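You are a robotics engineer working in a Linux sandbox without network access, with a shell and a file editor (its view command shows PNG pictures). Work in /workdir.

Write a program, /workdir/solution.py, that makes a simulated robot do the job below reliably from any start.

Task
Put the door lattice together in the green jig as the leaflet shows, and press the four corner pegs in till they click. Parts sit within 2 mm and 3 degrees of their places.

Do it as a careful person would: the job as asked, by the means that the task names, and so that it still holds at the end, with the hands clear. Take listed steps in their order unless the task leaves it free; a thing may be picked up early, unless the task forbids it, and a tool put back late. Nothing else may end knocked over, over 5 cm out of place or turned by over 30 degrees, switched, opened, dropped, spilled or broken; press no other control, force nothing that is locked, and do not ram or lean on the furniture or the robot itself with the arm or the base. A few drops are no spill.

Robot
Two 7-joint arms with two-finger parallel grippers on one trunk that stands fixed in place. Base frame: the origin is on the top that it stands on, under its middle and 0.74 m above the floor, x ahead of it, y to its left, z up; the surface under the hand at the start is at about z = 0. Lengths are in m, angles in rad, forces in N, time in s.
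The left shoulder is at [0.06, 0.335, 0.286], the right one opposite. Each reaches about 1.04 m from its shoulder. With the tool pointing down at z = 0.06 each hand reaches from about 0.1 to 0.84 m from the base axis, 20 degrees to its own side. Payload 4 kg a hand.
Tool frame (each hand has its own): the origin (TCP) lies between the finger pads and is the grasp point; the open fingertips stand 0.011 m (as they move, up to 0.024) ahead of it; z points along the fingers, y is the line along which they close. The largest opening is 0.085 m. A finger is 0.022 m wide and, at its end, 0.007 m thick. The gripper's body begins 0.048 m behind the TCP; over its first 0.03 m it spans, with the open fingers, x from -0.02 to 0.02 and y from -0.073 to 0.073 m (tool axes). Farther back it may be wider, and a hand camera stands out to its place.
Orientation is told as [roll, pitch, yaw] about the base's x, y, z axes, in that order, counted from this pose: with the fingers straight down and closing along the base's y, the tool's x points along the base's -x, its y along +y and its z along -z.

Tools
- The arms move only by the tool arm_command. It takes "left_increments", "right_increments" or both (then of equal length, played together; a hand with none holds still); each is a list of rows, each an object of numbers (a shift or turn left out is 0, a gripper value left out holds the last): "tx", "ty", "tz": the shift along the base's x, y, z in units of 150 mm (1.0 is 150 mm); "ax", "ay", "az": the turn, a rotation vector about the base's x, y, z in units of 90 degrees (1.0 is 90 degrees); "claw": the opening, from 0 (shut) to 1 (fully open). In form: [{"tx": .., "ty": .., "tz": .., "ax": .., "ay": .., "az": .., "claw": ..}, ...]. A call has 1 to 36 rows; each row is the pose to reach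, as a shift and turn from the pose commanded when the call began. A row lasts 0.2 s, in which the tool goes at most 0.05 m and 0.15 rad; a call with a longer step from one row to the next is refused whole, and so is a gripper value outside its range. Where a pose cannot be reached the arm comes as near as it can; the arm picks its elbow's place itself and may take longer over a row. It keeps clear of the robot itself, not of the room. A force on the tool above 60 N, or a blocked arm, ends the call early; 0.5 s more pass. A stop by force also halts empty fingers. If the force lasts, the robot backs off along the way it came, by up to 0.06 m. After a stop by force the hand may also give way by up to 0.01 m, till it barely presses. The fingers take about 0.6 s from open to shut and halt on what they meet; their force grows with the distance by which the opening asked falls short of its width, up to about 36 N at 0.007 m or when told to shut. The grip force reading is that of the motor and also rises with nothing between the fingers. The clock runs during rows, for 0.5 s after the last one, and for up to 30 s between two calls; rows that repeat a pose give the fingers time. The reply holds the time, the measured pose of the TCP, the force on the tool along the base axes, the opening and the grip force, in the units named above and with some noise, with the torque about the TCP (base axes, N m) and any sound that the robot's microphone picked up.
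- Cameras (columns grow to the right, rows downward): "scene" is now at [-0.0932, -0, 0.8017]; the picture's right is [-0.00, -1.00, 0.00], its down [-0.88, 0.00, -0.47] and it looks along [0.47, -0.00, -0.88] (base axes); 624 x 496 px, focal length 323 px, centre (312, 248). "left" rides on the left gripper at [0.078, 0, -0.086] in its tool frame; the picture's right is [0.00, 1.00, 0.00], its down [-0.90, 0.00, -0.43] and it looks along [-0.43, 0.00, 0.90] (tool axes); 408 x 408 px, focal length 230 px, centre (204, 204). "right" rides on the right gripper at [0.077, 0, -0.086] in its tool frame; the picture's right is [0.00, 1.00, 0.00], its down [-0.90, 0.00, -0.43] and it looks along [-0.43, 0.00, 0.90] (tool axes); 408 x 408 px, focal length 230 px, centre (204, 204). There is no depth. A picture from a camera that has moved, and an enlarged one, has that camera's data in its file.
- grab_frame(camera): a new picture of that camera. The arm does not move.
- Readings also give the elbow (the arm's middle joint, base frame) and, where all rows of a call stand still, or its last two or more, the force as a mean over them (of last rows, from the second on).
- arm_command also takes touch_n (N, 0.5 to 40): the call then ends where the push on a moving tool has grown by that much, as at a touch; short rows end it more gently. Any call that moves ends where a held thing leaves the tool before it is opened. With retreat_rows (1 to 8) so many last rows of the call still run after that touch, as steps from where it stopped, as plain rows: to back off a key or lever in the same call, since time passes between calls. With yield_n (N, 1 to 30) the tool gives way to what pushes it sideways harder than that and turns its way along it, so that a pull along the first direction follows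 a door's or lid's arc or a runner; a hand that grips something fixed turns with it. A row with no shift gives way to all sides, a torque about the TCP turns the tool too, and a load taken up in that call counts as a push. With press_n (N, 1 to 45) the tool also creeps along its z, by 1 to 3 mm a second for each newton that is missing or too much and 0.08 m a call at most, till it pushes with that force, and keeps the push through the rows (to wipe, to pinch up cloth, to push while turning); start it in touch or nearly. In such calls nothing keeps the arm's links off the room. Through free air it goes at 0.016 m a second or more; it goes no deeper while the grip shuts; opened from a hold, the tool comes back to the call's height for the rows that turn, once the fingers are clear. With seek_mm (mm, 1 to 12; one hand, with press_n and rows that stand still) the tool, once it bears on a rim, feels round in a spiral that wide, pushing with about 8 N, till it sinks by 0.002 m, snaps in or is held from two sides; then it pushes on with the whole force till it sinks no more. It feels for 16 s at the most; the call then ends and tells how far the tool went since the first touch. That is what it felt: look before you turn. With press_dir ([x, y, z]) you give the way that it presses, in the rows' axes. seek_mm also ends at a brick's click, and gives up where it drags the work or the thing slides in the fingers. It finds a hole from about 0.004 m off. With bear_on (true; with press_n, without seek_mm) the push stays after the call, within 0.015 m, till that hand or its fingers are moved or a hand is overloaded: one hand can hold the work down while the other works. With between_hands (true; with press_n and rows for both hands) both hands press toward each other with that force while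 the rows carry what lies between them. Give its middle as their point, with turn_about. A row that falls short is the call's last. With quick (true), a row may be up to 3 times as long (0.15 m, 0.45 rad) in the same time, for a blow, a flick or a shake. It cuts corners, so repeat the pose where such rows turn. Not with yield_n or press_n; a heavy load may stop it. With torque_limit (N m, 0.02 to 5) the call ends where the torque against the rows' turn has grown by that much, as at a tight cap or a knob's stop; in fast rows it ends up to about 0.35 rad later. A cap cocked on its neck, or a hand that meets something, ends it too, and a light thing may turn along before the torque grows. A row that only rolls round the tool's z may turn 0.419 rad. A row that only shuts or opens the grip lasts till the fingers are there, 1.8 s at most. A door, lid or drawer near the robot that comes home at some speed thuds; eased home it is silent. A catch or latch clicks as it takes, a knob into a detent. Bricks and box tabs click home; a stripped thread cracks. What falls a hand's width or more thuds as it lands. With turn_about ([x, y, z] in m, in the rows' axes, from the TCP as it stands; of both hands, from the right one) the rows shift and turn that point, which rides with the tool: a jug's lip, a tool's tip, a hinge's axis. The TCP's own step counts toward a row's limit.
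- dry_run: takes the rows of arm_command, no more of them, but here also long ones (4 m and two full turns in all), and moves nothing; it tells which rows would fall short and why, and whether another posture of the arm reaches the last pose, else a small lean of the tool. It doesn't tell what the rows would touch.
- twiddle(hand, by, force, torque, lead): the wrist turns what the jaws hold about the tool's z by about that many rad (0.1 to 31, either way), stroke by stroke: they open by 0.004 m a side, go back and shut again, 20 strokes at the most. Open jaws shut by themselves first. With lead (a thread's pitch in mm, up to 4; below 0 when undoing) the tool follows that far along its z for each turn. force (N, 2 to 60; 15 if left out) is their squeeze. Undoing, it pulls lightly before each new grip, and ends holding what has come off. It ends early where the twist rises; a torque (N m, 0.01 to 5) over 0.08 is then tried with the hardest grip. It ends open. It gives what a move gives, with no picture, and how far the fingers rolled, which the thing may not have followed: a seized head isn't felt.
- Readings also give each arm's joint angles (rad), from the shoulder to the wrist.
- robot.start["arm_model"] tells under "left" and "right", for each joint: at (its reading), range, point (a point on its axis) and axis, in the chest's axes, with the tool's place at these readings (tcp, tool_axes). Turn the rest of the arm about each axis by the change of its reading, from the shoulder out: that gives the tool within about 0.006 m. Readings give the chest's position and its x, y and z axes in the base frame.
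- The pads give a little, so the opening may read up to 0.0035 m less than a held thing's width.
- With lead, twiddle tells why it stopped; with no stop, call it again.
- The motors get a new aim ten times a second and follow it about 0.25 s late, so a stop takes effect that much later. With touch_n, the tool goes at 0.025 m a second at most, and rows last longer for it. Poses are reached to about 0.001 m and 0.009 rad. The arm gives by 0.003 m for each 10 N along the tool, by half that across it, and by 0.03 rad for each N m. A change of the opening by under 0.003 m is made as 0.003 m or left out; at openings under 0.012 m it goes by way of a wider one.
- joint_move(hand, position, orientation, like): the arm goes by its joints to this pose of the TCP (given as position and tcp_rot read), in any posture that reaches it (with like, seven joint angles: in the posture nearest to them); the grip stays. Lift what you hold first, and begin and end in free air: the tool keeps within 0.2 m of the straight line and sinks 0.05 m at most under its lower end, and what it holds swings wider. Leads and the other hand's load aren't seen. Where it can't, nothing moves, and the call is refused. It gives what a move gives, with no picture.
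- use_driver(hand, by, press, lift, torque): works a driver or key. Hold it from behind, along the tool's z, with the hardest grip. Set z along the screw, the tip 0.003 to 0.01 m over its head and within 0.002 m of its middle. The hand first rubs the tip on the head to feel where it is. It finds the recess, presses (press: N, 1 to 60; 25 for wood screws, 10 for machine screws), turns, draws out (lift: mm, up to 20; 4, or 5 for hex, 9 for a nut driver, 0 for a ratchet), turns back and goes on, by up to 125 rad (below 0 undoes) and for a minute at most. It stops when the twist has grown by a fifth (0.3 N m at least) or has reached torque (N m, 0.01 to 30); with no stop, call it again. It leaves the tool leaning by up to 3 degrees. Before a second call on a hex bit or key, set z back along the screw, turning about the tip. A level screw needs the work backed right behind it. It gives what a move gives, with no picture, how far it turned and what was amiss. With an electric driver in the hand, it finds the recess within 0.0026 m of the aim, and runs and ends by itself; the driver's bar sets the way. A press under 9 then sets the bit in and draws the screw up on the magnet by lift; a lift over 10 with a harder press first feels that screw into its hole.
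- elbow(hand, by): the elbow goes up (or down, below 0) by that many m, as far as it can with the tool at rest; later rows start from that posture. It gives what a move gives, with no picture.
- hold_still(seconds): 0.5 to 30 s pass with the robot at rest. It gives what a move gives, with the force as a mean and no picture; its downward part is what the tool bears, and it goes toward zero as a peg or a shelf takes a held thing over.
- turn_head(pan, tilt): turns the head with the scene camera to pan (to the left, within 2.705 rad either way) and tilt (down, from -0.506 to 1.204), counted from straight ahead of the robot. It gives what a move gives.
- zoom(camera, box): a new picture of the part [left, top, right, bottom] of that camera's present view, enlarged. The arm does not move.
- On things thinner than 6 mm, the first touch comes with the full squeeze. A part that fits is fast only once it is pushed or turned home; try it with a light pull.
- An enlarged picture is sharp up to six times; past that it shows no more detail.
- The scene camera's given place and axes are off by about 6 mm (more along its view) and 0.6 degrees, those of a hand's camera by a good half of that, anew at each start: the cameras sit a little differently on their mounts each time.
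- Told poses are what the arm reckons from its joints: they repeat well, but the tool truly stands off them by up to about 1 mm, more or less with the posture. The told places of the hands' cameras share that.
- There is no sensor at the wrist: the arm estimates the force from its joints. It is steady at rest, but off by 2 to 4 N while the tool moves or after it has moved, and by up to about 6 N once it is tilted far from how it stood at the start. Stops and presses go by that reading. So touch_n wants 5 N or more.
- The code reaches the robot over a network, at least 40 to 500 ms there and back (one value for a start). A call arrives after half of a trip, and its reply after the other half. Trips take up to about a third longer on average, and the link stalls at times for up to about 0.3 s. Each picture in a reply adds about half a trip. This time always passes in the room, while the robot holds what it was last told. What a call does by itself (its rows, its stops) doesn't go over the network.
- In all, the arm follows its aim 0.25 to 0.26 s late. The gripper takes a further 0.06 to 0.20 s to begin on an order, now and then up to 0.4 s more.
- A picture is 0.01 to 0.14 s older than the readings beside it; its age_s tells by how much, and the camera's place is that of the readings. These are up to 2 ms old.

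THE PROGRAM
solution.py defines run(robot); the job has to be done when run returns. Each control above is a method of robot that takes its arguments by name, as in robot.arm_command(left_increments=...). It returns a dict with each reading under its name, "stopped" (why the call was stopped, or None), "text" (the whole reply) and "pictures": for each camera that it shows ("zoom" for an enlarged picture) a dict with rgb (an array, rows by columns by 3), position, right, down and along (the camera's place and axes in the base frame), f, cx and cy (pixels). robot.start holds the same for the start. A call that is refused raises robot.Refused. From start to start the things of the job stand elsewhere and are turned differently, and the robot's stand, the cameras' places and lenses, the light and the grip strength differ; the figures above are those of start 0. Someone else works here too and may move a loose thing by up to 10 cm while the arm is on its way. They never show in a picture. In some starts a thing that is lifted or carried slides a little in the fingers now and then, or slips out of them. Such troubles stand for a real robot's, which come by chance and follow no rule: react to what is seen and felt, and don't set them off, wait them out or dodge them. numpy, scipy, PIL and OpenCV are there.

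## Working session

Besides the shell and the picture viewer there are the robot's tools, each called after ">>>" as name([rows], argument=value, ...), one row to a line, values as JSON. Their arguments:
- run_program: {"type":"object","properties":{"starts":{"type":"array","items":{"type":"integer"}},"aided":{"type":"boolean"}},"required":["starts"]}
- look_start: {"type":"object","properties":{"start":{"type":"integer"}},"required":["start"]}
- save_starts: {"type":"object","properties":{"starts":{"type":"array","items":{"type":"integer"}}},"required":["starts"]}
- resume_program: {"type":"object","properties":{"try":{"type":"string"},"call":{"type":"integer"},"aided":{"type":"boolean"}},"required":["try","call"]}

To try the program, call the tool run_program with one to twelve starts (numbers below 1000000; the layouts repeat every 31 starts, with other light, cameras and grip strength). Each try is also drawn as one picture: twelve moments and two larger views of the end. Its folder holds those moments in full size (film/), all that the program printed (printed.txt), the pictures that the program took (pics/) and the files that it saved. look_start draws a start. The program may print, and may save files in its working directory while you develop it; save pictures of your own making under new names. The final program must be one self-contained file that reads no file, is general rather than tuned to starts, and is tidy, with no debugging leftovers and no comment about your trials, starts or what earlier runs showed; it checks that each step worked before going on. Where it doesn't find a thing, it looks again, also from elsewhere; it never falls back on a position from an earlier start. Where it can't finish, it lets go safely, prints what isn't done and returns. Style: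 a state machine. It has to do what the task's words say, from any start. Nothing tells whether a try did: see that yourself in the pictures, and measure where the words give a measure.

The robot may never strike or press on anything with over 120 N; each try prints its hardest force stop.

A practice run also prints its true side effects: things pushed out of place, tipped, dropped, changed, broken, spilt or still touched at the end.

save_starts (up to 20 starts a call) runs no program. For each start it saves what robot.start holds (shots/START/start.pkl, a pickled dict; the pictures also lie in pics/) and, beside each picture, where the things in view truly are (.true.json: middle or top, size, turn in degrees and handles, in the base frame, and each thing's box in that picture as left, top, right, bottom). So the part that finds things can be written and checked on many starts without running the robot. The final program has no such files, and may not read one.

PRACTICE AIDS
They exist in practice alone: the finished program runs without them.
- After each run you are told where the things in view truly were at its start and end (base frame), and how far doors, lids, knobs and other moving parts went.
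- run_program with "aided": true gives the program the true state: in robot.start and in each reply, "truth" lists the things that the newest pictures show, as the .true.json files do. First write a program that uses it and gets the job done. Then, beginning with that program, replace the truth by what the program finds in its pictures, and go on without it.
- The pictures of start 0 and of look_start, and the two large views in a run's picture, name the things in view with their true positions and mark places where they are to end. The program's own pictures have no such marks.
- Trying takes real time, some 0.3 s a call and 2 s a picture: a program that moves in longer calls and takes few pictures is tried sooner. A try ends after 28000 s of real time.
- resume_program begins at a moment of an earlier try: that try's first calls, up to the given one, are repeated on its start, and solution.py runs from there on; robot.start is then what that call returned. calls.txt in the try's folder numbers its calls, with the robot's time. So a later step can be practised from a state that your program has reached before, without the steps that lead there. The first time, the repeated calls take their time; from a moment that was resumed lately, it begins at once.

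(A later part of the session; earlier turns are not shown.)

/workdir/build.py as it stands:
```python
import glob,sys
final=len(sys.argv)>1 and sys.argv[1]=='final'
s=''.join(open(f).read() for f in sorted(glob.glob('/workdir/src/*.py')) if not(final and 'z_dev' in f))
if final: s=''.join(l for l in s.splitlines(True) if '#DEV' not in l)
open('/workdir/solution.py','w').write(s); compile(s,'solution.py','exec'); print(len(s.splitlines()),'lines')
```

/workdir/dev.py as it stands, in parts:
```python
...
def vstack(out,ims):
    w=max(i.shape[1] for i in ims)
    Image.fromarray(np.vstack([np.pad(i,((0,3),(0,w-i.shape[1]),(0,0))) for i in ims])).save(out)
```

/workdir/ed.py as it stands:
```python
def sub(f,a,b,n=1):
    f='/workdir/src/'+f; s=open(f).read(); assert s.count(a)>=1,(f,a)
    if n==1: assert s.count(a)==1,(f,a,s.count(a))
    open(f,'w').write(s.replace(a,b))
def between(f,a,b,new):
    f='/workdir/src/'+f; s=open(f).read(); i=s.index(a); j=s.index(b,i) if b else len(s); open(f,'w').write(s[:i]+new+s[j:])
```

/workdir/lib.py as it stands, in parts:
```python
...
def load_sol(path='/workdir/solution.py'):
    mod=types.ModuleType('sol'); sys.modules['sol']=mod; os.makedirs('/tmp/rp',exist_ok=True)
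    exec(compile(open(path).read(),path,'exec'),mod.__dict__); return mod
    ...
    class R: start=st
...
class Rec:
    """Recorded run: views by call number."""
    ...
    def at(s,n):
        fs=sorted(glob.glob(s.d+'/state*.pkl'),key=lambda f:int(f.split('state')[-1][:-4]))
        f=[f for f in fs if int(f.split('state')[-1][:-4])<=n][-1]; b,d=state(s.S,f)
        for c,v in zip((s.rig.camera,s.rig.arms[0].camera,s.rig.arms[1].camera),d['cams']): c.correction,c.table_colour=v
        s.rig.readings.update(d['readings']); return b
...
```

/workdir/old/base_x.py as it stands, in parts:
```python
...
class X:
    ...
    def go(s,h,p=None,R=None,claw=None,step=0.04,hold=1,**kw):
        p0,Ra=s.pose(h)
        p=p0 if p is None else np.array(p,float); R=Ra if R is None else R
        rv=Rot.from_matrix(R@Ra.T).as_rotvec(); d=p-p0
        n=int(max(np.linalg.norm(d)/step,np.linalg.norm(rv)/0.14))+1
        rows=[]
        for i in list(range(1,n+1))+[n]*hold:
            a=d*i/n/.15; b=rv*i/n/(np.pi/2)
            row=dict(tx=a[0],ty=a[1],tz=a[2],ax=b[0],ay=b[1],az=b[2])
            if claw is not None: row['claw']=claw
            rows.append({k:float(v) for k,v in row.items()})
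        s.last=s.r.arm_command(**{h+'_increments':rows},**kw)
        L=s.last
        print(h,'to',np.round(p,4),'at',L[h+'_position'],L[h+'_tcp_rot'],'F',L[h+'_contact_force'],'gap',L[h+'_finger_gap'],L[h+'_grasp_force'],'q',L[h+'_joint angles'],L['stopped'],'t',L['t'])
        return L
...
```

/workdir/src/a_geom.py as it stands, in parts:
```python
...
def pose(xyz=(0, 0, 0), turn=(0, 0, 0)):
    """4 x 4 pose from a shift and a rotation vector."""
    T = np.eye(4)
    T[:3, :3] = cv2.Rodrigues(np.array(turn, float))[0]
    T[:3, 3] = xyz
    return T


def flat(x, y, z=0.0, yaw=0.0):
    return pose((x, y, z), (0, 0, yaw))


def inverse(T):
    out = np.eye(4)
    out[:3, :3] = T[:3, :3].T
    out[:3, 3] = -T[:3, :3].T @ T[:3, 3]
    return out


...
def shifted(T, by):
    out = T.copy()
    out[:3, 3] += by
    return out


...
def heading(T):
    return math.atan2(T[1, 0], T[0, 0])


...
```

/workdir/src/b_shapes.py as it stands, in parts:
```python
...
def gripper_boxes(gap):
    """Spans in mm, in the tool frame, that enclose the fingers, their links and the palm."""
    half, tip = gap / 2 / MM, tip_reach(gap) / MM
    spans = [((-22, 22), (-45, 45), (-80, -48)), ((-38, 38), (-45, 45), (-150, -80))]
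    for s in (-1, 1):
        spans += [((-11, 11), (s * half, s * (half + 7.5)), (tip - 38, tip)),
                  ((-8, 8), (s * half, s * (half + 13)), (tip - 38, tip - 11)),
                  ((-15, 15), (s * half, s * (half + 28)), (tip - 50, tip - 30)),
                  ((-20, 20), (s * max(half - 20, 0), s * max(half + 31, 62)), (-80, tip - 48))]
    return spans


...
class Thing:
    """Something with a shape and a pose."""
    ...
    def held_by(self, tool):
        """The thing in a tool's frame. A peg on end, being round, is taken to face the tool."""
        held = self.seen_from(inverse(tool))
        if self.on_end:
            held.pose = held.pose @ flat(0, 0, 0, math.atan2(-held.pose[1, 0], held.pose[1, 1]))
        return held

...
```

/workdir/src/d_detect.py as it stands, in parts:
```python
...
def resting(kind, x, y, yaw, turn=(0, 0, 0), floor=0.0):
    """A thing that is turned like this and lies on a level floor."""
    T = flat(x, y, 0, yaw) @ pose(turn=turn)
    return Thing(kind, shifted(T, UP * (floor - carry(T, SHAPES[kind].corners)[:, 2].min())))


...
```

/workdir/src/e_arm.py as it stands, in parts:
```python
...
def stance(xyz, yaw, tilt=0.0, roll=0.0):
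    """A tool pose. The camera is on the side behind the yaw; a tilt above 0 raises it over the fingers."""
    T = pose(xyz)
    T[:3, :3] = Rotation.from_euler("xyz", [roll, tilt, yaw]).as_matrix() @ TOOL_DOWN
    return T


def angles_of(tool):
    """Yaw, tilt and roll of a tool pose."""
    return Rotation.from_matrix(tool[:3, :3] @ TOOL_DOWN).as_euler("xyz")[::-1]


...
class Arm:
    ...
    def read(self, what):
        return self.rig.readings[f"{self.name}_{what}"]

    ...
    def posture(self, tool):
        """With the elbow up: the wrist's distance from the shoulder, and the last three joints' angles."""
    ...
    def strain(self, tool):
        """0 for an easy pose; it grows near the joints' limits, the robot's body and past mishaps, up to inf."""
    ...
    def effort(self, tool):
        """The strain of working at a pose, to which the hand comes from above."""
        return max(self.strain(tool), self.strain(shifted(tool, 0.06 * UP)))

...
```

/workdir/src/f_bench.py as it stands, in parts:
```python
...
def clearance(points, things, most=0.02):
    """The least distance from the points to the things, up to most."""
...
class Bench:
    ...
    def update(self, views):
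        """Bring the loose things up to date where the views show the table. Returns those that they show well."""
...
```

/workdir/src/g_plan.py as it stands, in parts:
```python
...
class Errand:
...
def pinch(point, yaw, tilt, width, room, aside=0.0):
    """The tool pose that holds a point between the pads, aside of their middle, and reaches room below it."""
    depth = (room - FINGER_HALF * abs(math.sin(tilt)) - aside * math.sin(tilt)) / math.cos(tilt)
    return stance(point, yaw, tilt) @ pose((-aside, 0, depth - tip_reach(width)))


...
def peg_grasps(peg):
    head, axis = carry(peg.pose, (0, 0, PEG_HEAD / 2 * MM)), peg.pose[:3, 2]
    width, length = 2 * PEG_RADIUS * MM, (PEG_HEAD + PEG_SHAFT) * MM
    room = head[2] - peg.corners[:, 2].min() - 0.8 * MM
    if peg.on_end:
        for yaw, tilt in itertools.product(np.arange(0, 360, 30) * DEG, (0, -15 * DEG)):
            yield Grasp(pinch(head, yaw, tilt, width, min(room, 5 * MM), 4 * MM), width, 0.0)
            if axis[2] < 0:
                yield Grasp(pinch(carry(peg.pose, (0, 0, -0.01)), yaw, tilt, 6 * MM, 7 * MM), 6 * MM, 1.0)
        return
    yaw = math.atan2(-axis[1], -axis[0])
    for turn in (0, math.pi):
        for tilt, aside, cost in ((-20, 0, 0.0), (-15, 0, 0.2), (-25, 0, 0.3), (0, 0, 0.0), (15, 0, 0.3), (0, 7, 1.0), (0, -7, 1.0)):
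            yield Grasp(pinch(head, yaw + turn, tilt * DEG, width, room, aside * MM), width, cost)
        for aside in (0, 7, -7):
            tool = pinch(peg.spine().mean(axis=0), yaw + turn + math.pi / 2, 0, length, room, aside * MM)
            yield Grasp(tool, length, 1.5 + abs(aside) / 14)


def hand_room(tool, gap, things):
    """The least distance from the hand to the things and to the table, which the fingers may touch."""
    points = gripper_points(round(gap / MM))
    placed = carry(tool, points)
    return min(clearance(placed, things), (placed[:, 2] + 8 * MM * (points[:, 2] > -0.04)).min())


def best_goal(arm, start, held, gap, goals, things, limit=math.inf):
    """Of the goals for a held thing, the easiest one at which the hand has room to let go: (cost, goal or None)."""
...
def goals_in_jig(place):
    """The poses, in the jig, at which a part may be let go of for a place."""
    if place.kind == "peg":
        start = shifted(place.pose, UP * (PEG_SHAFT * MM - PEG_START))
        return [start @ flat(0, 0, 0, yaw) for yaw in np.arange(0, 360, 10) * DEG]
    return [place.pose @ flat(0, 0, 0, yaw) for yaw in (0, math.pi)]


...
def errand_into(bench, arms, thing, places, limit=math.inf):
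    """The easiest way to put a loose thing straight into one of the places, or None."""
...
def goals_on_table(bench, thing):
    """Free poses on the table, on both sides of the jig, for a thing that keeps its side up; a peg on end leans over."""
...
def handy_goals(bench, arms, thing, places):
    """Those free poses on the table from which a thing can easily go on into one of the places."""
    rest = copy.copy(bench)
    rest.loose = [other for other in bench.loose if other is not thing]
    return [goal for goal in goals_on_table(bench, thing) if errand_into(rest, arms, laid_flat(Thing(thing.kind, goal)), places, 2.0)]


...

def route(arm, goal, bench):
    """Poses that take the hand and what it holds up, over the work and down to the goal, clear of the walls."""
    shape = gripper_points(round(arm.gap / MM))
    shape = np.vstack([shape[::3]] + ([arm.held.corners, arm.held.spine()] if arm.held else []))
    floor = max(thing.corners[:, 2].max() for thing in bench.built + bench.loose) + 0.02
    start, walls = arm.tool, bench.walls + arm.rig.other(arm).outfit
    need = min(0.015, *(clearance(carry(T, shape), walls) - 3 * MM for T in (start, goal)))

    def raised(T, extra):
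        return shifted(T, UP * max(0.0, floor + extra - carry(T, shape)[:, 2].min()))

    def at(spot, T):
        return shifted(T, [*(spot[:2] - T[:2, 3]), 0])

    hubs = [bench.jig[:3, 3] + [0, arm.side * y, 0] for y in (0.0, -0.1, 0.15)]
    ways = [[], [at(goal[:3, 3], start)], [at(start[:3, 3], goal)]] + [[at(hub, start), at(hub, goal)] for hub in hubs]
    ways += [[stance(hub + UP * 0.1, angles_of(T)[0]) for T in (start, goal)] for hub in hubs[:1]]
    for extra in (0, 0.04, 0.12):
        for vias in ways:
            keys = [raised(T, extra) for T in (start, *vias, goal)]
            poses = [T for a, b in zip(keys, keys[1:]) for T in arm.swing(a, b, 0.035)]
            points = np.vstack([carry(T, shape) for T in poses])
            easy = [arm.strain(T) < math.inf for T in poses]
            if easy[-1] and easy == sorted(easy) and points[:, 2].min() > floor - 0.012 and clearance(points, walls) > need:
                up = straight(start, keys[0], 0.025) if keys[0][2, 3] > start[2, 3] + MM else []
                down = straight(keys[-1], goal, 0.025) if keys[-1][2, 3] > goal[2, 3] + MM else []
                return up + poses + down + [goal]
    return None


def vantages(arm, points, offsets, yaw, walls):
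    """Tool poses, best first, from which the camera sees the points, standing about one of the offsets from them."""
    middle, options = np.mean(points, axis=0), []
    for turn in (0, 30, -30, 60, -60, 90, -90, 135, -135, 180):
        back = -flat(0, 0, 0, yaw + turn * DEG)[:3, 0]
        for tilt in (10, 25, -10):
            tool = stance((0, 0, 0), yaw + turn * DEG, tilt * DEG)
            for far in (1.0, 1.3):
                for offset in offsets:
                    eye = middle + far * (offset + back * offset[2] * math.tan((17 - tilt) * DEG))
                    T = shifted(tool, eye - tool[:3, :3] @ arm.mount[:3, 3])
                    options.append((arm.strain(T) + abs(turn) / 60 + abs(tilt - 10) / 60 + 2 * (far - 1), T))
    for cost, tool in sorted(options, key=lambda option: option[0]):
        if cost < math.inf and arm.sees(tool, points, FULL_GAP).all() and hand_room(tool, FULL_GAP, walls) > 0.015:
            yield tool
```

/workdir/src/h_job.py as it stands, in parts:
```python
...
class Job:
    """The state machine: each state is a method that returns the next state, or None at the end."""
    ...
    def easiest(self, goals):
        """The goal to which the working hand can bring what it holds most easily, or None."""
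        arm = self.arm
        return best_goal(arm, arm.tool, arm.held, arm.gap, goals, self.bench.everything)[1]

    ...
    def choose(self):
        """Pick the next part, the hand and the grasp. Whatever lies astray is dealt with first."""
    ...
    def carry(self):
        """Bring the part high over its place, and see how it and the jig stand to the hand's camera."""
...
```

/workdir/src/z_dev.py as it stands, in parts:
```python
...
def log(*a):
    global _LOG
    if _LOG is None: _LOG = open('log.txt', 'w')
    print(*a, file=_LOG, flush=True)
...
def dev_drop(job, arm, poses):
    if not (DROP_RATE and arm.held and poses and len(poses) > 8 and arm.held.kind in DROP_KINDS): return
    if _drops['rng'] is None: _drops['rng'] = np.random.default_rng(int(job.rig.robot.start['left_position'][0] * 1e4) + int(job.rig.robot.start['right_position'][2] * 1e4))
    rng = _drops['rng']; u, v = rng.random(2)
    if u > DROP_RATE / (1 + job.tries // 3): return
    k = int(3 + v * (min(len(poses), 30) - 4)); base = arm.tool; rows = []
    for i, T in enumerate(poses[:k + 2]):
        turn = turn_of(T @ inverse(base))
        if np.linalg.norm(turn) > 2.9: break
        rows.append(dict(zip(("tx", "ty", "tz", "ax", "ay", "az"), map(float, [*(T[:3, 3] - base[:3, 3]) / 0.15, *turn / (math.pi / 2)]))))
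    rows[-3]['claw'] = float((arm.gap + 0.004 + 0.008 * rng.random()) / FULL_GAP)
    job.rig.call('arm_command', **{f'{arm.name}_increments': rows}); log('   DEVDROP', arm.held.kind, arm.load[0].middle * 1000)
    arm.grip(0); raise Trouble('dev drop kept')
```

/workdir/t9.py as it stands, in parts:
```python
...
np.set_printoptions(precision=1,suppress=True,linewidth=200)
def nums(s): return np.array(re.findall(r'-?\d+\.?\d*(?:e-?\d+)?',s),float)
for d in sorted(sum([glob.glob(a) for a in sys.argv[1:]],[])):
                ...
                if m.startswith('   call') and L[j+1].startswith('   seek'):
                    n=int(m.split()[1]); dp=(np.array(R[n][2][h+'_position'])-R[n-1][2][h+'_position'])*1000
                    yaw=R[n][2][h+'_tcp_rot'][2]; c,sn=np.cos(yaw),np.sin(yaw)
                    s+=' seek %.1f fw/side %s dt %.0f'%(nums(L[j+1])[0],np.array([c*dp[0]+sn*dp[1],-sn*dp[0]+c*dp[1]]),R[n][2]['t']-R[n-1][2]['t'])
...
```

```bash
cd /workdir && for d in runs/01[0-2]*; do echo -n "${d#runs/} "; grep -m1 calib $d/log.txt | cut -c1-50; done | sort -t_ -k2 | awk '{print $1,$3,$4,$5,$6,$7}' | tr '\n' ';'; ls shots; cat > t11.py <<'E'
from lib import *
S=load_sol(); S.log=lambda *a:None; np.set_printoptions(precision=2,suppress=True,linewidth=200)
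r=Rec(S,'runs/012_start9'); b=r.at(9999); arms=r.rig.arms
for a in arms: a.mishaps=[]
peg=S.resting('peg',0,0,0,(0,np.pi/2,0)); head=S.carry(peg.pose,(0,0,.0055)); yaw=np.arctan2(-peg.pose[1,2],-peg.pose[0,2])
leaf=b.walls[-1]; print(leaf.kind,leaf.middle,b.jig[:3,3]); off=leaf.middle-b.jig[:3,3]
for jx in (.25,.3,.35,.4):
  for jy in (0,.05,.1,.15):
    b.jig=S.flat(jx,jy,0,np.pi/2); leaf.pose[:2,3]=[jx+off[0],jy]; b.filled=[p for s in b.steps[:5] for p in s]; out=[]
    for place in b.steps[5]:
        b.filled=[p for s in b.steps for p in s if p is not place]
        goals=[b.jig@g for g in S.goals_in_jig(place)]; row=[]
        for turn,tilt,aside in ((0,-20,0),(np.pi,60,-6)):
            tool=S.pinch(head,yaw+turn,tilt*S.DEG,.014,.0063,aside*1e-3); held=peg.held_by(tool)
            row.append(min(S.best_goal(a,tool,held,.014,goals,b.walls+b.built)[0] for a in arms))
        out.append('%5.2f/%5.2f'%tuple(row))
    print(jx,jy,*out,sep=' | ')
E
python3 t11.py
```

```text
012_start0 calibrate t 10 tries 0;010_start1 calibrate t 17 tries 0;012_start1 calibrate t 17 tries 0;012_start10 calibrate t 10 tries 0;012_start11 calibrate t 10 tries 0;012_start12 calibrate t 10 tries 0;012_start13 calibrate t 9 tries 0;012_start14 calibrate t 10 tries 0;010_start2 calibrate t 10 tries 0;012_start2 calibrate t 10 tries 0;011_start3 calibrate t 9 tries 0;011_start4 calibrate t 10 tries 0;012_start4 calibrate t 10 tries 0;010_start5 calibrate t 10 tries 0;011_start5 calibrate t 10 tries 0;011_start6 calibrate t 9 tries 0;012_start6 calibrate t 9 tries 0;010_start7 calibrate t 11 tries 0;012_start8 calibrate t 11 tries 0;012_start9 calibrate t 10 tries 0;0
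1
10
11
12
13
14
15
2
3
4
5
6
7
8
9
leaflet [0.57 0.16 0.  ] [0.3 0.1 0. ]
0.25 | 0 |   inf/ 0.14 |  0.83/ 0.16 |   inf/ 0.14 |  0.83/ 0.16
0.25 | 0.05 |   inf/ 0.13 |  0.52/ 0.16 |   inf/ 0.14 |  1.08/ 0.17
0.25 | 0.1 |  1.02/ 0.13 |  0.40/ 0.15 |   inf/ 0.15 |   inf/ 0.17
0.25 | 0.15 |  0.75/ 0.13 |  0.35/ 0.21 |  1.11/ 0.15 |   inf/ 0.17
0.3 | 0 |  1.07/ 0.13 |  0.77/ 0.16 |  1.07/ 0.13 |  0.77/ 0.16
0.3 | 0.05 |  0.87/ 0.12 |  0.51/ 0.15 |  0.94/ 0.13 |  0.99/ 0.16
0.3 | 0.1 |  0.66/ 0.13 |  0.43/ 0.15 |  0.90/ 0.14 |   inf/ 0.17
0.3 | 0.15 |  0.46/ 0.13 |  0.26/ 0.15 |  0.79/ 0.14 |   inf/ 0.16
0.35 | 0 |  0.69/ 0.12 |  0.60/ 0.15 |  0.69/ 0.12 |  0.60/ 0.15
0.35 | 0.05 |  0.54/ 0.12 |  0.49/ 0.14 |  0.74/ 0.12 |  0.87/ 0.15
0.35 | 0.1 |  0.38/ 0.12 |  0.28/ 0.14 |  0.65/ 0.13 |  1.12/ 0.16
0.35 | 0.15 |  0.25/ 0.12 |  0.26/ 0.14 |  0.51/ 0.13 |  1.04/ 0.16
0.4 | 0 |  0.40/ 0.11 |  0.52/ 0.14 |  0.40/ 0.11 |  0.52/ 0.14
0.4 | 0.05 |  0.29/ 0.11 |  0.46/ 0.14 |  0.50/ 0.10 |  0.75/ 0.15
0.4 | 0.1 |  0.20/ 0.11 |  0.28/ 0.13 |  0.43/ 0.10 |  0.93/ 0.15
0.4 | 0.15 |  0.28/ 0.11 |  0.28/ 0.14 |  0.40/ 0.10 |  0.93/ 0.15
```

```bash
cd /workdir && for d in runs/012*; do echo -n "${d#runs/012_} "; grep -m1 "   calib" $d/log.txt | cut -c9-36; done; grep -n -B7 "no way leads there$" runs/012_start0/log.txt runs/012_start13/log.txt | grep "pic\|no way"| cut -c1-170; cat > t12.py <<'E'
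from lib import *
S=load_sol(); S.log=lambda *a:None; np.set_printoptions(precision=3,suppress=True,linewidth=200)
import inspect
src=open('/workdir/src/g_plan.py').read(); src=src[src.index('def route'):src.index('def vantages')]
src=src.replace("            if easy[-1] and","            print(extra,len(vias),''.join('+' if e else '-' for e in easy),'low %.3f'%(points[:,2].min()-floor),'wall %.3f need %.3f'%(clearance(points,walls),need))\n            if easy[-1] and"); exec(src,S.__dict__)
for d in ('runs/012_start0','runs/012_start13'):
    r=Rec(S,d); L=open(d+'/log.txt').read().split('\n')
    for i,l in enumerate(L):
        if l.startswith('   pic'): n=int(l.split()[1])
        if l.startswith('   travel') and 'no way' in l:
            import re; v=np.array(re.findall(r'-?\d+\.?\d*',l),float); goal=S.stance(v[:3]/1000,*v[3:6]*S.DEG); b=r.at(n)
            k=n
            while not(r.R[k][0]=='arm_command' and r.R[k][2][l.split()[1]+'_finger_gap']<0.0145): k+=1
            r.rig.readings.update(r.R[k][2]); arm=r.rig.arms[l.split()[1]=='right']; arm.held=None
            print(d,l,arm.tool[:3,3],S.angles_of(arm.tool)/S.DEG,arm.posture(arm.tool),arm.posture(goal)); S.route(arm,goal,b)
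E
python3 t12.py | cut -c1-200 | grep -v "^0.04\|^0.12"
```

```text
start0  [350.    49.66   0.48] 1.56
start1  [350.16  -0.14   0.26] 1.57
start10  [349.55  49.96   0.53] 1.57
start11  [299.7   50.09   0.34] 1.57
start12  [350.56  50.09   0.25] 1.57
start13  [349.25  50.44   0.14] 1.57
start14  [350.2   50.02   0.27] 1.57
start2  [350.61  49.89   0.25] 1.57
start4  [350.73  50.05   0.33] 1.57
start6  [349.94  50.48   0.43] 1.57
start8  [349.5   50.35   0.3 ] 1.57
start9  [299.78 100.28   0.4 ] 1.57
runs/012_start0/log.txt-481-   pic 294 zoom
runs/012_start0/log.txt:486:   travel right [448.21 149.72  97.91] [-60.19  65.31  -0.14] 0 miss 506.7 no way leads there
runs/012_start13/log.txt-490-   pic 310 zoom
runs/012_start13/log.txt:495:   travel right [445.89 150.26  96.43] [-59.95  70.     0.04] 0 miss 490.2 no way leads there
runs/012_start13/log.txt-591-   pic 376 zoom
runs/012_start13/log.txt:596:   travel left [425.5  187.38  95.36] [119.76  74.82  -0.38] 0 miss 480.5 no way leads there
runs/012_start0    travel right [448.21 149.72  97.91] [-60.19  65.31  -0.14] 0 miss 506.7 no way leads there [ 0.512 -0.348  0.028] [ 33.289 -24.694   0.   ] (np.float64(0.3558946553326834), 1.623743
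0 0 ++++++++++++++++++++++++++++++++-----------++++++++++++++ low 0.000 wall 0.020 need 0.015
0 1 ++++++-------+++++++++++++++++++++++++++++++++++ low 0.000 wall 0.020 need 0.015
0 1 ++++++++++++++++++++++++++++------+++++++++++++++++++++++++++++++++++++++++ low 0.000 wall 0.020 need 0.015
0 2 ++++----------++++++++++++++++++++++++++++--+++++ low 0.000 wall 0.020 need 0.015
0 2 +++++--------++++++++++++++++++++++++++++++++++++++ low 0.000 wall 0.020 need 0.015
0 2 ++++-----------+++++++++++++++++++---------++++++ low 0.000 wall 0.020 need 0.015
0 2 ++++++--------++++++++++++++++++++++++++ low 0.001 wall 0.020 need 0.015
runs/012_start13    travel right [445.89 150.26  96.43] [-59.95  70.     0.04] 0 miss 490.2 no way leads there [ 0.534 -0.327  0.028] [ 69.614 -19.996  -0.172] (np.float64(0.4478630450706968), 0.67100
0 0 ++++++++++++++++++++++++++-----------++++++++++++++ low 0.000 wall 0.020 need 0.015
0 1 ++++++++++++++++++++++++++++++++++++++++++++++++---------+++++++++++ low 0.000 wall 0.020 need 0.015
0 1 +++++++++++++++++++++++----+++++++++++++++++++++++---+++++++++++++++ low 0.000 wall 0.019 need 0.015
0 2 +++++++++++++++-----------+++++++++++++++++++----++++ low 0.000 wall 0.020 need 0.015
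0 2 +++++++++++++++++----------++++++++++++++++++++++++++++ low 0.000 wall 0.020 need 0.015
0 2 ++++++++++++++++--------------+++++++------------+++++ low 0.000 wall 0.020 need 0.015
0 2 +++++++++++---++++++++++++++++++++++++++++++++++++++++++++++++ low 0.001 wall 0.020 need 0.015
runs/012_start13    travel left [425.5  187.38  95.36] [119.76  74.82  -0.38] 0 miss 480.5 no way leads there [ 0.274 -0.264  0.028] [ 87.72  -15.183   0.115] (np.float64(0.7083085610734569), 0.086367
0 0 +++++++++++-------++ low 0.000 wall 0.020 need 0.015
0 1 ++++++++++++++++++++++++++++-------++ low 0.000 wall 0.020 need 0.015
0 1 +++-------++++++++++++++++------------------------------------------------------++++ low 0.000 wall -0.043 need 0.015
0 2 +++++++++++++++++++++--------------+ low 0.000 wall 0.020 need 0.015
0 2 ++++++++++++++++++----------------++ low 0.000 wall 0.020 need 0.015
0 2 ++++++++++++++++++++++++++++------------+ low 0.000 wall 0.020 need 0.015
0 2 ++++++++++++++++++++++-----++ low 0.001 wall 0.020 need 0.015
```

```bash
cd /workdir && python3 - <<'E'
from ed import *
between('g_plan.py','''    hubs = [bench.jig''','''            poses = [T for a, b in zip(keys''','''    def upright(T):
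        return stance(T[:3, 3], angles_of(T)[0])

    hubs = [bench.jig[:3, 3] + [0, arm.side * y, 0] for y in (0.0, -0.1, 0.15)] + [np.array([0.42, arm.side * 0.1, 0])]
    for extra, first, last in itertools.product((0, 0.05, 0.12), ([], [upright(start)]), ([], [upright(goal)])):
        near, far = (first or [start])[0], (last or [goal])[0]
        for vias in [[], [at(goal[:3, 3], near)], [at(start[:3, 3], far)]] + [[at(hub, near), at(hub, far)] for hub in hubs]:
            keys = [raised(T, extra) for T in (start, *first, *vias, *last, goal)]
''')
sub('g_plan.py','''            points = np.vstack([carry(T, shape) for T in poses])
            easy = [arm.strain(T) < math.inf for T in poses]
            if easy[-1] and easy == sorted(easy) and points[:, 2].min() > floor - 0.012 and clearance(points, walls) > need:
''','''            easy = [arm.strain(T) < math.inf for T in poses]
            if not easy[-1] or easy != sorted(easy):
                continue
            points = np.vstack([carry(T, shape) for T in poses])
            if points[:, 2].min() > floor - 0.012 and clearance(points, walls) > need:
''')
sub('g_plan.py','''(15, 0, 0.3), (0, 7, 1.0), (0, -7, 1.0)):''','''(15, 0, 0.3), (60, -6, 0.2),
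                                  (0, 7, 1.0), (0, -7, 1.0)):''')
sub('b_shapes.py','(s * max(half - 20, 0), s * max(half + 31, 62))','(s * max(half - 20, min(half, 8)), s * max(half + 31, 62))')
E
python3 build.py; cat > t13.py <<'E'
from lib import *
import time,collections
S=load_sol(); S.log=lambda *a:None; np.set_printoptions(precision=0,suppress=True,linewidth=200); S.save_state=lambda j:None
r=Rec(S,'runs/012_start9'); b=r.at(9999); arms=r.rig.arms; rng=np.random.default_rng(int(sys.argv[1]))
job=S.Job(r.rig.robot); job.rig=r.rig; job.bench=b; leaf=b.walls[-1]
def put(arm,T,gap):
    y,t,ro=S.angles_of(T); r.rig.readings.update({arm.name+'_position':T[:3,3],arm.name+'_tcp_rot':[ro,t,y],arm.name+'_finger_gap':gap})
C=collections.Counter()
for k in range(60):
    jx,jy=rng.choice([.3,.35]),rng.choice([0,.05,.1]); b.jig=S.flat(jx,jy,0,np.pi/2); leaf.pose[:2,3]=[.57,jy+.05]
    place=b.steps[5][rng.integers(4)]; b.filled=[p for s in b.steps for p in s if p is not place]; b.loose=[]
    while True:
        peg=S.resting('peg',rng.uniform(.2,.55),rng.uniform(-.45,.45),rng.uniform(0,6.3),(0,np.pi/2,0))
        if S.clearance(peg.corners,b.everything)>.012: break
    b.loose=[peg]; job.errand=None
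    for a in arms: put(a,a.parking,.085); a.held=None
    t=time.time(); s=job.choose(); e=job.errand
    if e is None: print('NONE',jx,jy,peg.middle*1000,place.middle*1000); C['none']+=1; continue
    a=e.arm; tilt=round(S.angles_of(e.grasp.tool)[1]/S.DEG); C[job.deliver.__name__,tilt==60]+=1
    if not S.route(a,S.shifted(e.grasp.tool,S.UP*.03),b): print('no route to grasp',peg.middle*1000,tilt); C['r1']+=1
    put(a,e.grasp.tool,.014); a.held=peg.held_by(e.grasp.tool); b.loose=[]
    goal=job.easiest([b.jig@g for g in S.goals_in_jig(place)] if job.deliver.__name__=='carry' else S.handy_goals(b,arms,a.upright_load,[place]))
    if goal is None or not S.route(a,S.shifted(goal@S.inverse(a.held.pose),S.UP*.045),b): print('no route to goal',goal is None,job.deliver.__name__,peg.middle*1000,tilt); C['r2']+=1
print(C)
E
(time python3 t13.py 1) 2>&1 | tail -20 & python3 t13.py 2 > o2.txt; wait; cat o2.txt
```

```text
2143 lines
NONE 0.3 0.1 [ 406. -428.    7.] [-118.   88.   30.]
NONE 0.3 0.1 [477. 233.   7.] [-118.   88.   30.]
Counter({('carry', False): 35, ('lay_down', False): 21, 'none': 2, ('carry', True): 2})

real	1m33.830s
user	1m33.407s
sys	0m0.060s
NONE 0.3 0.1 [455. 367.   7.] [-118.   88.   30.]
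Counter({('carry', False): 31, ('lay_down', False): 25, ('carry', True): 3, 'none': 1})
```

```bash
cd /workdir && cat > t14.py <<'E'
from lib import *
S=load_sol(); S.log=lambda *a:None; np.set_printoptions(precision=3,suppress=True,linewidth=200)
r=Rec(S,'runs/012_start9'); b=r.at(9999); arms=r.rig.arms; b.jig=S.flat(.3,.1,0,np.pi/2)
place=b.steps[5][3]; b.filled=[p for s in b.steps for p in s if p is not place]; b.loose=[]
peg=S.resting('peg',.45,.36,0,(0,np.pi/2,0))
for goal in S.goals_on_table(b,peg):
    t=S.Thing('peg',goal); out=[]
    for g in S.peg_grasps(t):
        if abs(S.angles_of(g.tool)[1]-60*S.DEG)<.01:
            out.append(['%.1f'%a.effort(g.tool) for a in arms]+['%.1f'%(1000*S.hand_room(g.tool,.026,b.everything))])
    e=S.errand_into(b,arms,t,[place]); print(goal[:2,3],round(S.heading(goal@S.pose(turn=(0,-1,0)))/S.DEG),out,e and e.cost)
E
python3 t14.py
```

```text
[0.34 0.32] 0 [['inf', 'inf', '-42.6'], ['inf', 'inf', '-18.5']] None
[0.34 0.32] 45 [['inf', 'inf', '-3.4'], ['inf', 'inf', '9.1']] None
[0.34 0.34] 90 [['inf', 'inf', '2.3'], ['inf', 'inf', '9.1']] None
[0.34 0.32] 135 [['inf', '0.0', '-0.3'], ['inf', 'inf', '9.1']] None
[0.34 0.32] 180 [['inf', 'inf', '-9.3'], ['inf', 'inf', '-45.3']] None
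[0.34 0.32] -135 [['inf', 'inf', '9.1'], ['inf', 'inf', '-0.3']] None
[0.34 0.32] -90 [['inf', 'inf', '9.1'], ['inf', 'inf', '-0.3']] None
[0.34 0.32] -45 [['inf', 'inf', '9.1'], ['inf', '0.0', '-3.4']] None
[ 0.34 -0.12] 0 [['inf', 'inf', '5.3'], ['inf', 'inf', '5.3']] None
[ 0.34 -0.12] 45 [['inf', 'inf', '-39.0'], ['0.6', 'inf', '-3.4']] None
[ 0.34 -0.12] 90 [['inf', 'inf', '9.1'], ['inf', 'inf', '-0.3']] None
[ 0.34 -0.12] 135 [['inf', 'inf', '9.1'], ['inf', 'inf', '-0.3']] None
[ 0.34 -0.12] 180 [['inf', 'inf', '5.3'], ['inf', 'inf', '5.3']] None
[ 0.34 -0.12] -135 [['0.6', 'inf', '-0.3'], ['inf', 'inf', '-47.2']] None
[ 0.34 -0.14] -90 [['inf', 'inf', '2.3'], ['inf', 'inf', '9.1']] None
[ 0.34 -0.12] -45 [['inf', 'inf', '-3.4'], ['inf', 'inf', '9.1']] None
```

```bash
cd /workdir && ls && wc -l src/*.py && cat src/a_geom.py src/b_shapes.py
```

```text
build.py
dev.py
ed.py
lib.py
o1.txt
o2.txt
old
pics
replay.py
rp.py
runs
sheet.py
shots
solution.py
src
start0
t1.py
t10.py
t11.py
t12.py
t13.py
t14.py
t2.py
t3.py
t4.py
t5.py
t6.py
t7.py
t8.py
t9.py
   144 src/a_geom.py
   158 src/b_shapes.py
   253 src/c_vision.py
   355 src/d_detect.py
   289 src/e_arm.py
   126 src/f_bench.py
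   235 src/g_plan.py
   524 src/h_job.py
    59 src/z_dev.py
  2143 total
import contextlib
import copy
import itertools
import math
from dataclasses import dataclass, field
from functools import cached_property, lru_cache

import cv2
import numpy as np
from scipy import ndimage
from scipy.spatial.transform import Rotation

MM = 0.001
DEG = math.pi / 180
UP = np.array([0.0, 0.0, 1.0])


# ---------------------------------------------------------------- poses

def pose(xyz=(0, 0, 0), turn=(0, 0, 0)):
    """4 x 4 pose from a shift and a rotation vector."""
    T = np.eye(4)
    T[:3, :3] = cv2.Rodrigues(np.array(turn, float))[0]
    T[:3, 3] = xyz
    return T


def flat(x, y, z=0.0, yaw=0.0):
    return pose((x, y, z), (0, 0, yaw))


def inverse(T):
    out = np.eye(4)
    out[:3, :3] = T[:3, :3].T
    out[:3, 3] = -T[:3, :3].T @ T[:3, 3]
    return out


def carry(T, points):
    return np.asarray(points, float) @ T[:3, :3].T + T[:3, 3]


def shifted(T, by):
    out = T.copy()
    out[:3, 3] += by
    return out


def turn_of(T):
    return Rotation.from_matrix(T[:3, :3]).as_rotvec()


def heading(T):
    return math.atan2(T[1, 0], T[0, 0])


def wrap(angle, period=2 * math.pi):
    return (angle + period / 2) % period - period / 2


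def unit(v):
    return v / np.maximum(np.linalg.norm(v, axis=-1, keepdims=True), 1e-12)


# ---------------------------------------------------------------- solids

class Solid:
    """A convex solid, lofted through rings of corners that rise along z."""

    def __init__(self, rings):
        rings = np.array(rings, float)
        after = np.roll(rings, -1, axis=1)
        sides = unit(np.cross(after[:-1] - rings[:-1], rings[1:] - rings[:-1]))
        cap = np.tile(UP, (1, rings.shape[1], 1))
        self.corners = rings.reshape(-1, 3)
        self.normals = np.vstack([sides.reshape(-1, 3), -UP, UP])
        self.offsets = (self.corners @ self.normals.T).max(axis=0)
        round_it = np.stack([rings, after, np.vstack([-cap, sides]), np.vstack([sides, cap])], axis=2)
        up_it = np.stack([rings[:-1], rings[1:], sides, np.roll(sides, 1, axis=1)], axis=2)
        # An edge is its two ends and the normals of its two faces.
        self.edges = np.vstack([round_it.reshape(-1, 4, 3), up_it.reshape(-1, 4, 3)])


def box(x, y, z, top=0.0, bottom=0.0):
    """A box over these spans; top and bottom are the chamfers of those faces."""
    (x0, x1), (y0, y1), (z0, z1) = sorted(x), sorted(y), sorted(z)
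    levels = sorted({(z0, bottom), (z0 + bottom, 0), (z1 - top, 0), (z1, top)})
    return Solid([[(x0 + c, y0 + c, h), (x1 - c, y0 + c, h), (x1 - c, y1 - c, h), (x0 + c, y1 - c, h)]
                  for h, c in levels])


def circle(x, y, z, radius, count=16):
    a = np.arange(count) * 2 * math.pi / count
    return np.stack([x + radius * np.cos(a), y + radius * np.sin(a), np.full(count, z)], axis=1)


def turned(profile):
    """A round solid from (height, radius) pairs."""
    return Solid([circle(0, 0, z, r) for z, r in profile])


class Body:
    """A union of convex solids given in mm, with round holes (x, y, z, radius) in faces that look up."""

    def __init__(self, solids, holes=(), colour=None):
        self.colour = colour
        most = max(len(s.offsets) for s in solids)
        self.normals = np.array([np.resize(s.normals, (most, 3)) for s in solids])
        self.offsets = np.array([np.resize(s.offsets, most) for s in solids]) * MM
        self.edges = np.vstack([s.edges for s in solids]) * np.array([MM, MM, 1, 1])[:, None]
        self.corners = np.vstack([s.corners for s in solids]) * MM
        self.low, self.high = self.corners.min(axis=0), self.corners.max(axis=0)
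        rims = [circle(*hole, count=12) * MM for hole in holes]
        self.rims = np.array([(a, b, (a + b) / 2 - rim.mean(axis=0))
                              for rim in rims for a, b in zip(rim, np.roll(rim, -1, axis=0))]).reshape(-1, 3, 3)

    def strike(self, eye, points):
        """Where the rays from eye to the points first meet the body (1 is at the point, inf is never)."""
        rays = points - eye
        rays = np.where(rays == 0, 1e-12, rays)
        a, b = (self.low - eye) / rays, (self.high - eye) / rays
        near = np.minimum(a, b).max(axis=1) <= np.maximum(a, b).min(axis=1)
        out = np.full(len(points), np.inf)
        if near.any():
            slope = (rays[near] @ self.normals.reshape(-1, 3).T).reshape(-1, *self.offsets.shape)
            slope[slope == 0] = 1e-12
            t = (self.offsets - self.normals @ eye) / slope
            enter = np.where(slope < 0, t, -np.inf).max(axis=2)
            leave = np.where(slope > 0, t, np.inf).min(axis=2)
            out[near] = np.where((enter <= leave) & (leave > 0), enter, np.inf).min(axis=1)
        return out

    def distance(self, points):
        """A lower bound of the points' distance from the body, below 0 inside it."""
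        side = (points @ self.normals.reshape(-1, 3).T).reshape(-1, *self.offsets.shape) - self.offsets
        return side.max(axis=2).min(axis=1)

    def contour(self, eye):
        """The edges at which a solid turns away from the eye: ends, outward directions, and which are rims."""
        a, b, n1, n2 = self.edges.transpose(1, 0, 2)
        keep = (((eye - a) * n1).sum(axis=1) > 0) != (((eye - a) * n2).sum(axis=1) > 0)
        rims = self.rims[unit(eye - self.rims[:, 0])[:, 2] > 0.5]
        return (np.vstack([a[keep], rims[:, 0]]), np.vstack([b[keep], rims[:, 1]]),
                np.vstack([(n1 + n2)[keep], -rims[:, 2]]), np.arange(keep.sum() + len(rims)) >= keep.sum())


# ---------------------------------------------------------------- the things of the job

WIDE, THIN, HEIGHT = 19.8, 11.8, 18.0
PLATE_TOP = 12.0
WIDE_NOTCH, THIN_NOTCH = 20.7, 12.7
PEG_RADIUS, PEG_HEAD, PEG_SHAFT = 7.0, 11.0, 16.0


def notched_bar(length, width, above, below, holes, colour):
    """A bar along x about its middle; above and below list its half-lap notches as (place, width)."""
    solids = []
    for notches, z, chamfer in ((above, (0, HEIGHT / 2), dict(top=1)), (below, (-HEIGHT / 2, 0), dict(bottom=1))):
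        ends = [-length / 2, *(at + side * size / 2 for at, size in sorted(notches) for side in (-1, 1)), length / 2]
        solids += [box(x, (-width / 2, width / 2), z, **chamfer) for x in zip(ends[::2], ends[1::2])]
    return Body(solids, holes, colour)


def cradles():
    solids, z = [], (PLATE_TOP, PLATE_TOP + 8)
    for end in (-1, 1):
        for y, half in ((-88, 10.4), (0, 6.4), (88, 10.4)):
            solids.append(box((end * 140.6, end * 152.3), (y - half - 8, y + half + 8), z, top=2.2))
            solids += [box((end * 130.6, end * 140.6), (y + s * half, y + s * (half + 8)), z, top=2.2) for s in (-1, 1)]
    return Body(solids, colour="pale")


def tip_reach(gap):
    """How far the fingertips stand ahead of the TCP at an opening."""
    return math.sqrt(0.05715 ** 2 - (gap / 2 - 0.005) ** 2) - 0.0325


def gripper_boxes(gap):
    """Spans in mm, in the tool frame, that enclose the fingers, their links and the palm."""
    half, tip = gap / 2 / MM, tip_reach(gap) / MM
    spans = [((-22, 22), (-45, 45), (-80, -48)), ((-38, 38), (-45, 45), (-150, -80))]
    for s in (-1, 1):
        spans += [((-11, 11), (s * half, s * (half + 7.5)), (tip - 38, tip)),
                  ((-8, 8), (s * half, s * (half + 13)), (tip - 38, tip - 11)),
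                  ((-15, 15), (s * half, s * (half + 28)), (tip - 50, tip - 30)),
                  ((-20, 20), (s * max(half - 20, min(half, 8)), s * max(half + 31, 62)), (-80, tip - 48))]
    return spans


WRIST_BOXES = [((55, 100), (-48, 48), (-115, -70)), ((-48, 48), (-48, 48), (-350, -150))]
LONG_NOTCHES = [(s * x, size) for s in (-1, 1) for x, size in ((24, THIN_NOTCH), (72, THIN_NOTCH), (118, WIDE_NOTCH))]
SHORT_ABOVE = [(-44, THIN_NOTCH), (44, THIN_NOTCH)]
SHORT_BELOW = [(-88, WIDE_NOTCH), (0, THIN_NOTCH), (88, WIDE_NOTCH)]

# A peg's origin is under its head, and its z runs from the tip to the head.
SHAPES = {
    "rail": notched_bar(280, WIDE, LONG_NOTCHES, [], [(x, 0, 0, 3.3) for x in (-118, 118)], "red"),
    "dark": notched_bar(280, THIN, LONG_NOTCHES, [], [], "dark"),
    "stile": notched_bar(220, WIDE, SHORT_ABOVE, SHORT_BELOW, [(x, 0, HEIGHT / 2, 3.3) for x in (-88, 88)], "red"),
    "pale": notched_bar(220, THIN, SHORT_ABOVE, SHORT_BELOW, [], "pale"),
    "peg": Body([turned([(0, 7.1), (PEG_HEAD - 1.5, 7.1), (PEG_HEAD, 5.6)]),
                 turned([(-PEG_SHAFT, 1.7), (3 - PEG_SHAFT, 3.05), (0, 3.05)])], colour="pale"),
    "block": Body([box((-76, 76), (-22, 22), (-11, 11))], [(x, 0, 11, 3.8) for x in (-57, -19, 19, 57)], "brown"),
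    "plate": Body([box((-158, 158), (-122, 122), (0, PLATE_TOP), top=0.6)], colour="green"),
    "cradles": cradles(),
    "leaflet": Body([Solid([[(x + lean, y, z) for x, y in ((-4, -215), (200 - lean, -215), (200 - lean, 215), (-4, 215))]
                            for z, lean in ((0, 0), (255, 165))])]),
    "post": Body([turned([(0, 50), (330, 50)])]),
    "hand": Body([box(*spans) for spans in gripper_boxes(0.02) + WRIST_BOXES]),
    "trunk": Body([box((-50, 50), (-50, 50), (0, 20)), box((-35, 35), (-26, 26), (20, 320))]),
}
BARS = ("rail", "dark", "stile", "pale")
NAMES = dict(rail="long frame rail", dark="long lattice bar", stile="short frame stile", pale="short lattice bar", peg="corner peg")


@dataclass(eq=False)
class Thing:
    """Something with a shape and a pose."""
    kind: str
    pose: np.ndarray
    quality: float = 1.0

    @property
    def body(self):
        return SHAPES[self.kind]

    @property
    def middle(self):
        return self.pose[:3, 3]

    @property
    def corners(self):
        return carry(self.pose, self.body.corners)

    @property
    def upward(self):
        """Of the thing's own axes and their opposites, the one that points up most."""
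        axis = self.pose[:3, np.argmax(np.abs(self.pose[2, :3]))]
        return axis * np.sign(axis[2])

    @property
    def aloft(self):
        """Whether the thing is held up by something other than the table."""
        return self.corners[:, 2].max() - np.ptp(self.corners @ self.upward) > 3 * MM

    @property
    def on_end(self):
        return self.kind == "peg" and abs(self.pose[2, 2]) > 0.7

    def held_by(self, tool):
        """The thing in a tool's frame. A peg on end, being round, is taken to face the tool."""
        held = self.seen_from(inverse(tool))
        if self.on_end:
            held.pose = held.pose @ flat(0, 0, 0, math.atan2(-held.pose[1, 0], held.pose[1, 1]))
        return held

    def spine(self, beyond=0.0, count=15):
        """Points along the thing's long axis, from end to end and a little beyond."""
        axis = np.eye(3)[np.argmax(self.body.high - self.body.low)]
        return carry(self.pose, np.outer(np.linspace(self.body.low @ axis - beyond, self.body.high @ axis + beyond, count), axis))

    def seen_from(self, frame):
        """The thing whose pose is given in a frame, in the axes in which that frame is given."""
        return Thing(self.kind, frame @ self.pose, self.quality)


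def lattice_places():
    """The leaflet's steps: each part's kind and pose in the jig, whose x runs along the rails."""
    level = (PLATE_TOP + HEIGHT / 2) * MM

    def along(y, roll=0.0):
        return pose((0, y * MM, level), (roll, 0, 0))

    def across(x):
        return flat(x * MM, 0, level, math.pi / 2)

    return [[Thing("rail", along(y)) for y in (-88, 88)],
            [Thing("dark", along(0))],
            [Thing("stile", across(x)) for x in (118, -118)],
            [Thing("pale", across(x)) for x in (72, 24, -24, -72)],
            [Thing("dark", along(y, math.pi)) for y in (-44, 44)],
            [Thing("peg", flat(x * MM, y * MM, (PLATE_TOP + HEIGHT) * MM)) for x in (118, -118) for y in (-88, 88)]]


@lru_cache(maxsize=None)
def gripper_body(gap_mm):
    """The gripper as it hides things from its camera, with a margin."""
    return Body([box(*[(min(span) - 1.5, max(span) + 1.5) for span in spans]) for spans in gripper_boxes(gap_mm * MM)])


@lru_cache(maxsize=None)
def gripper_points(gap_mm):
    """Points on the gripper, its camera and the wrist, closest together at the fingertips."""
    points = []
    for spans in gripper_boxes(gap_mm * MM) + WRIST_BOXES:
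        step = 4 if max(spans[2]) > -10 else 20
        axes = [np.linspace(*span, int(abs(span[1] - span[0]) / step) + 2) for span in spans]
        grid = np.stack(np.meshgrid(*axes, indexing="ij"), axis=-1)
        outer = np.ones(grid.shape[:3], bool)
        outer[1:-1, 1:-1, 1:-1] = False
        points.append(grid[outer])
    return np.vstack(points) * MM
```

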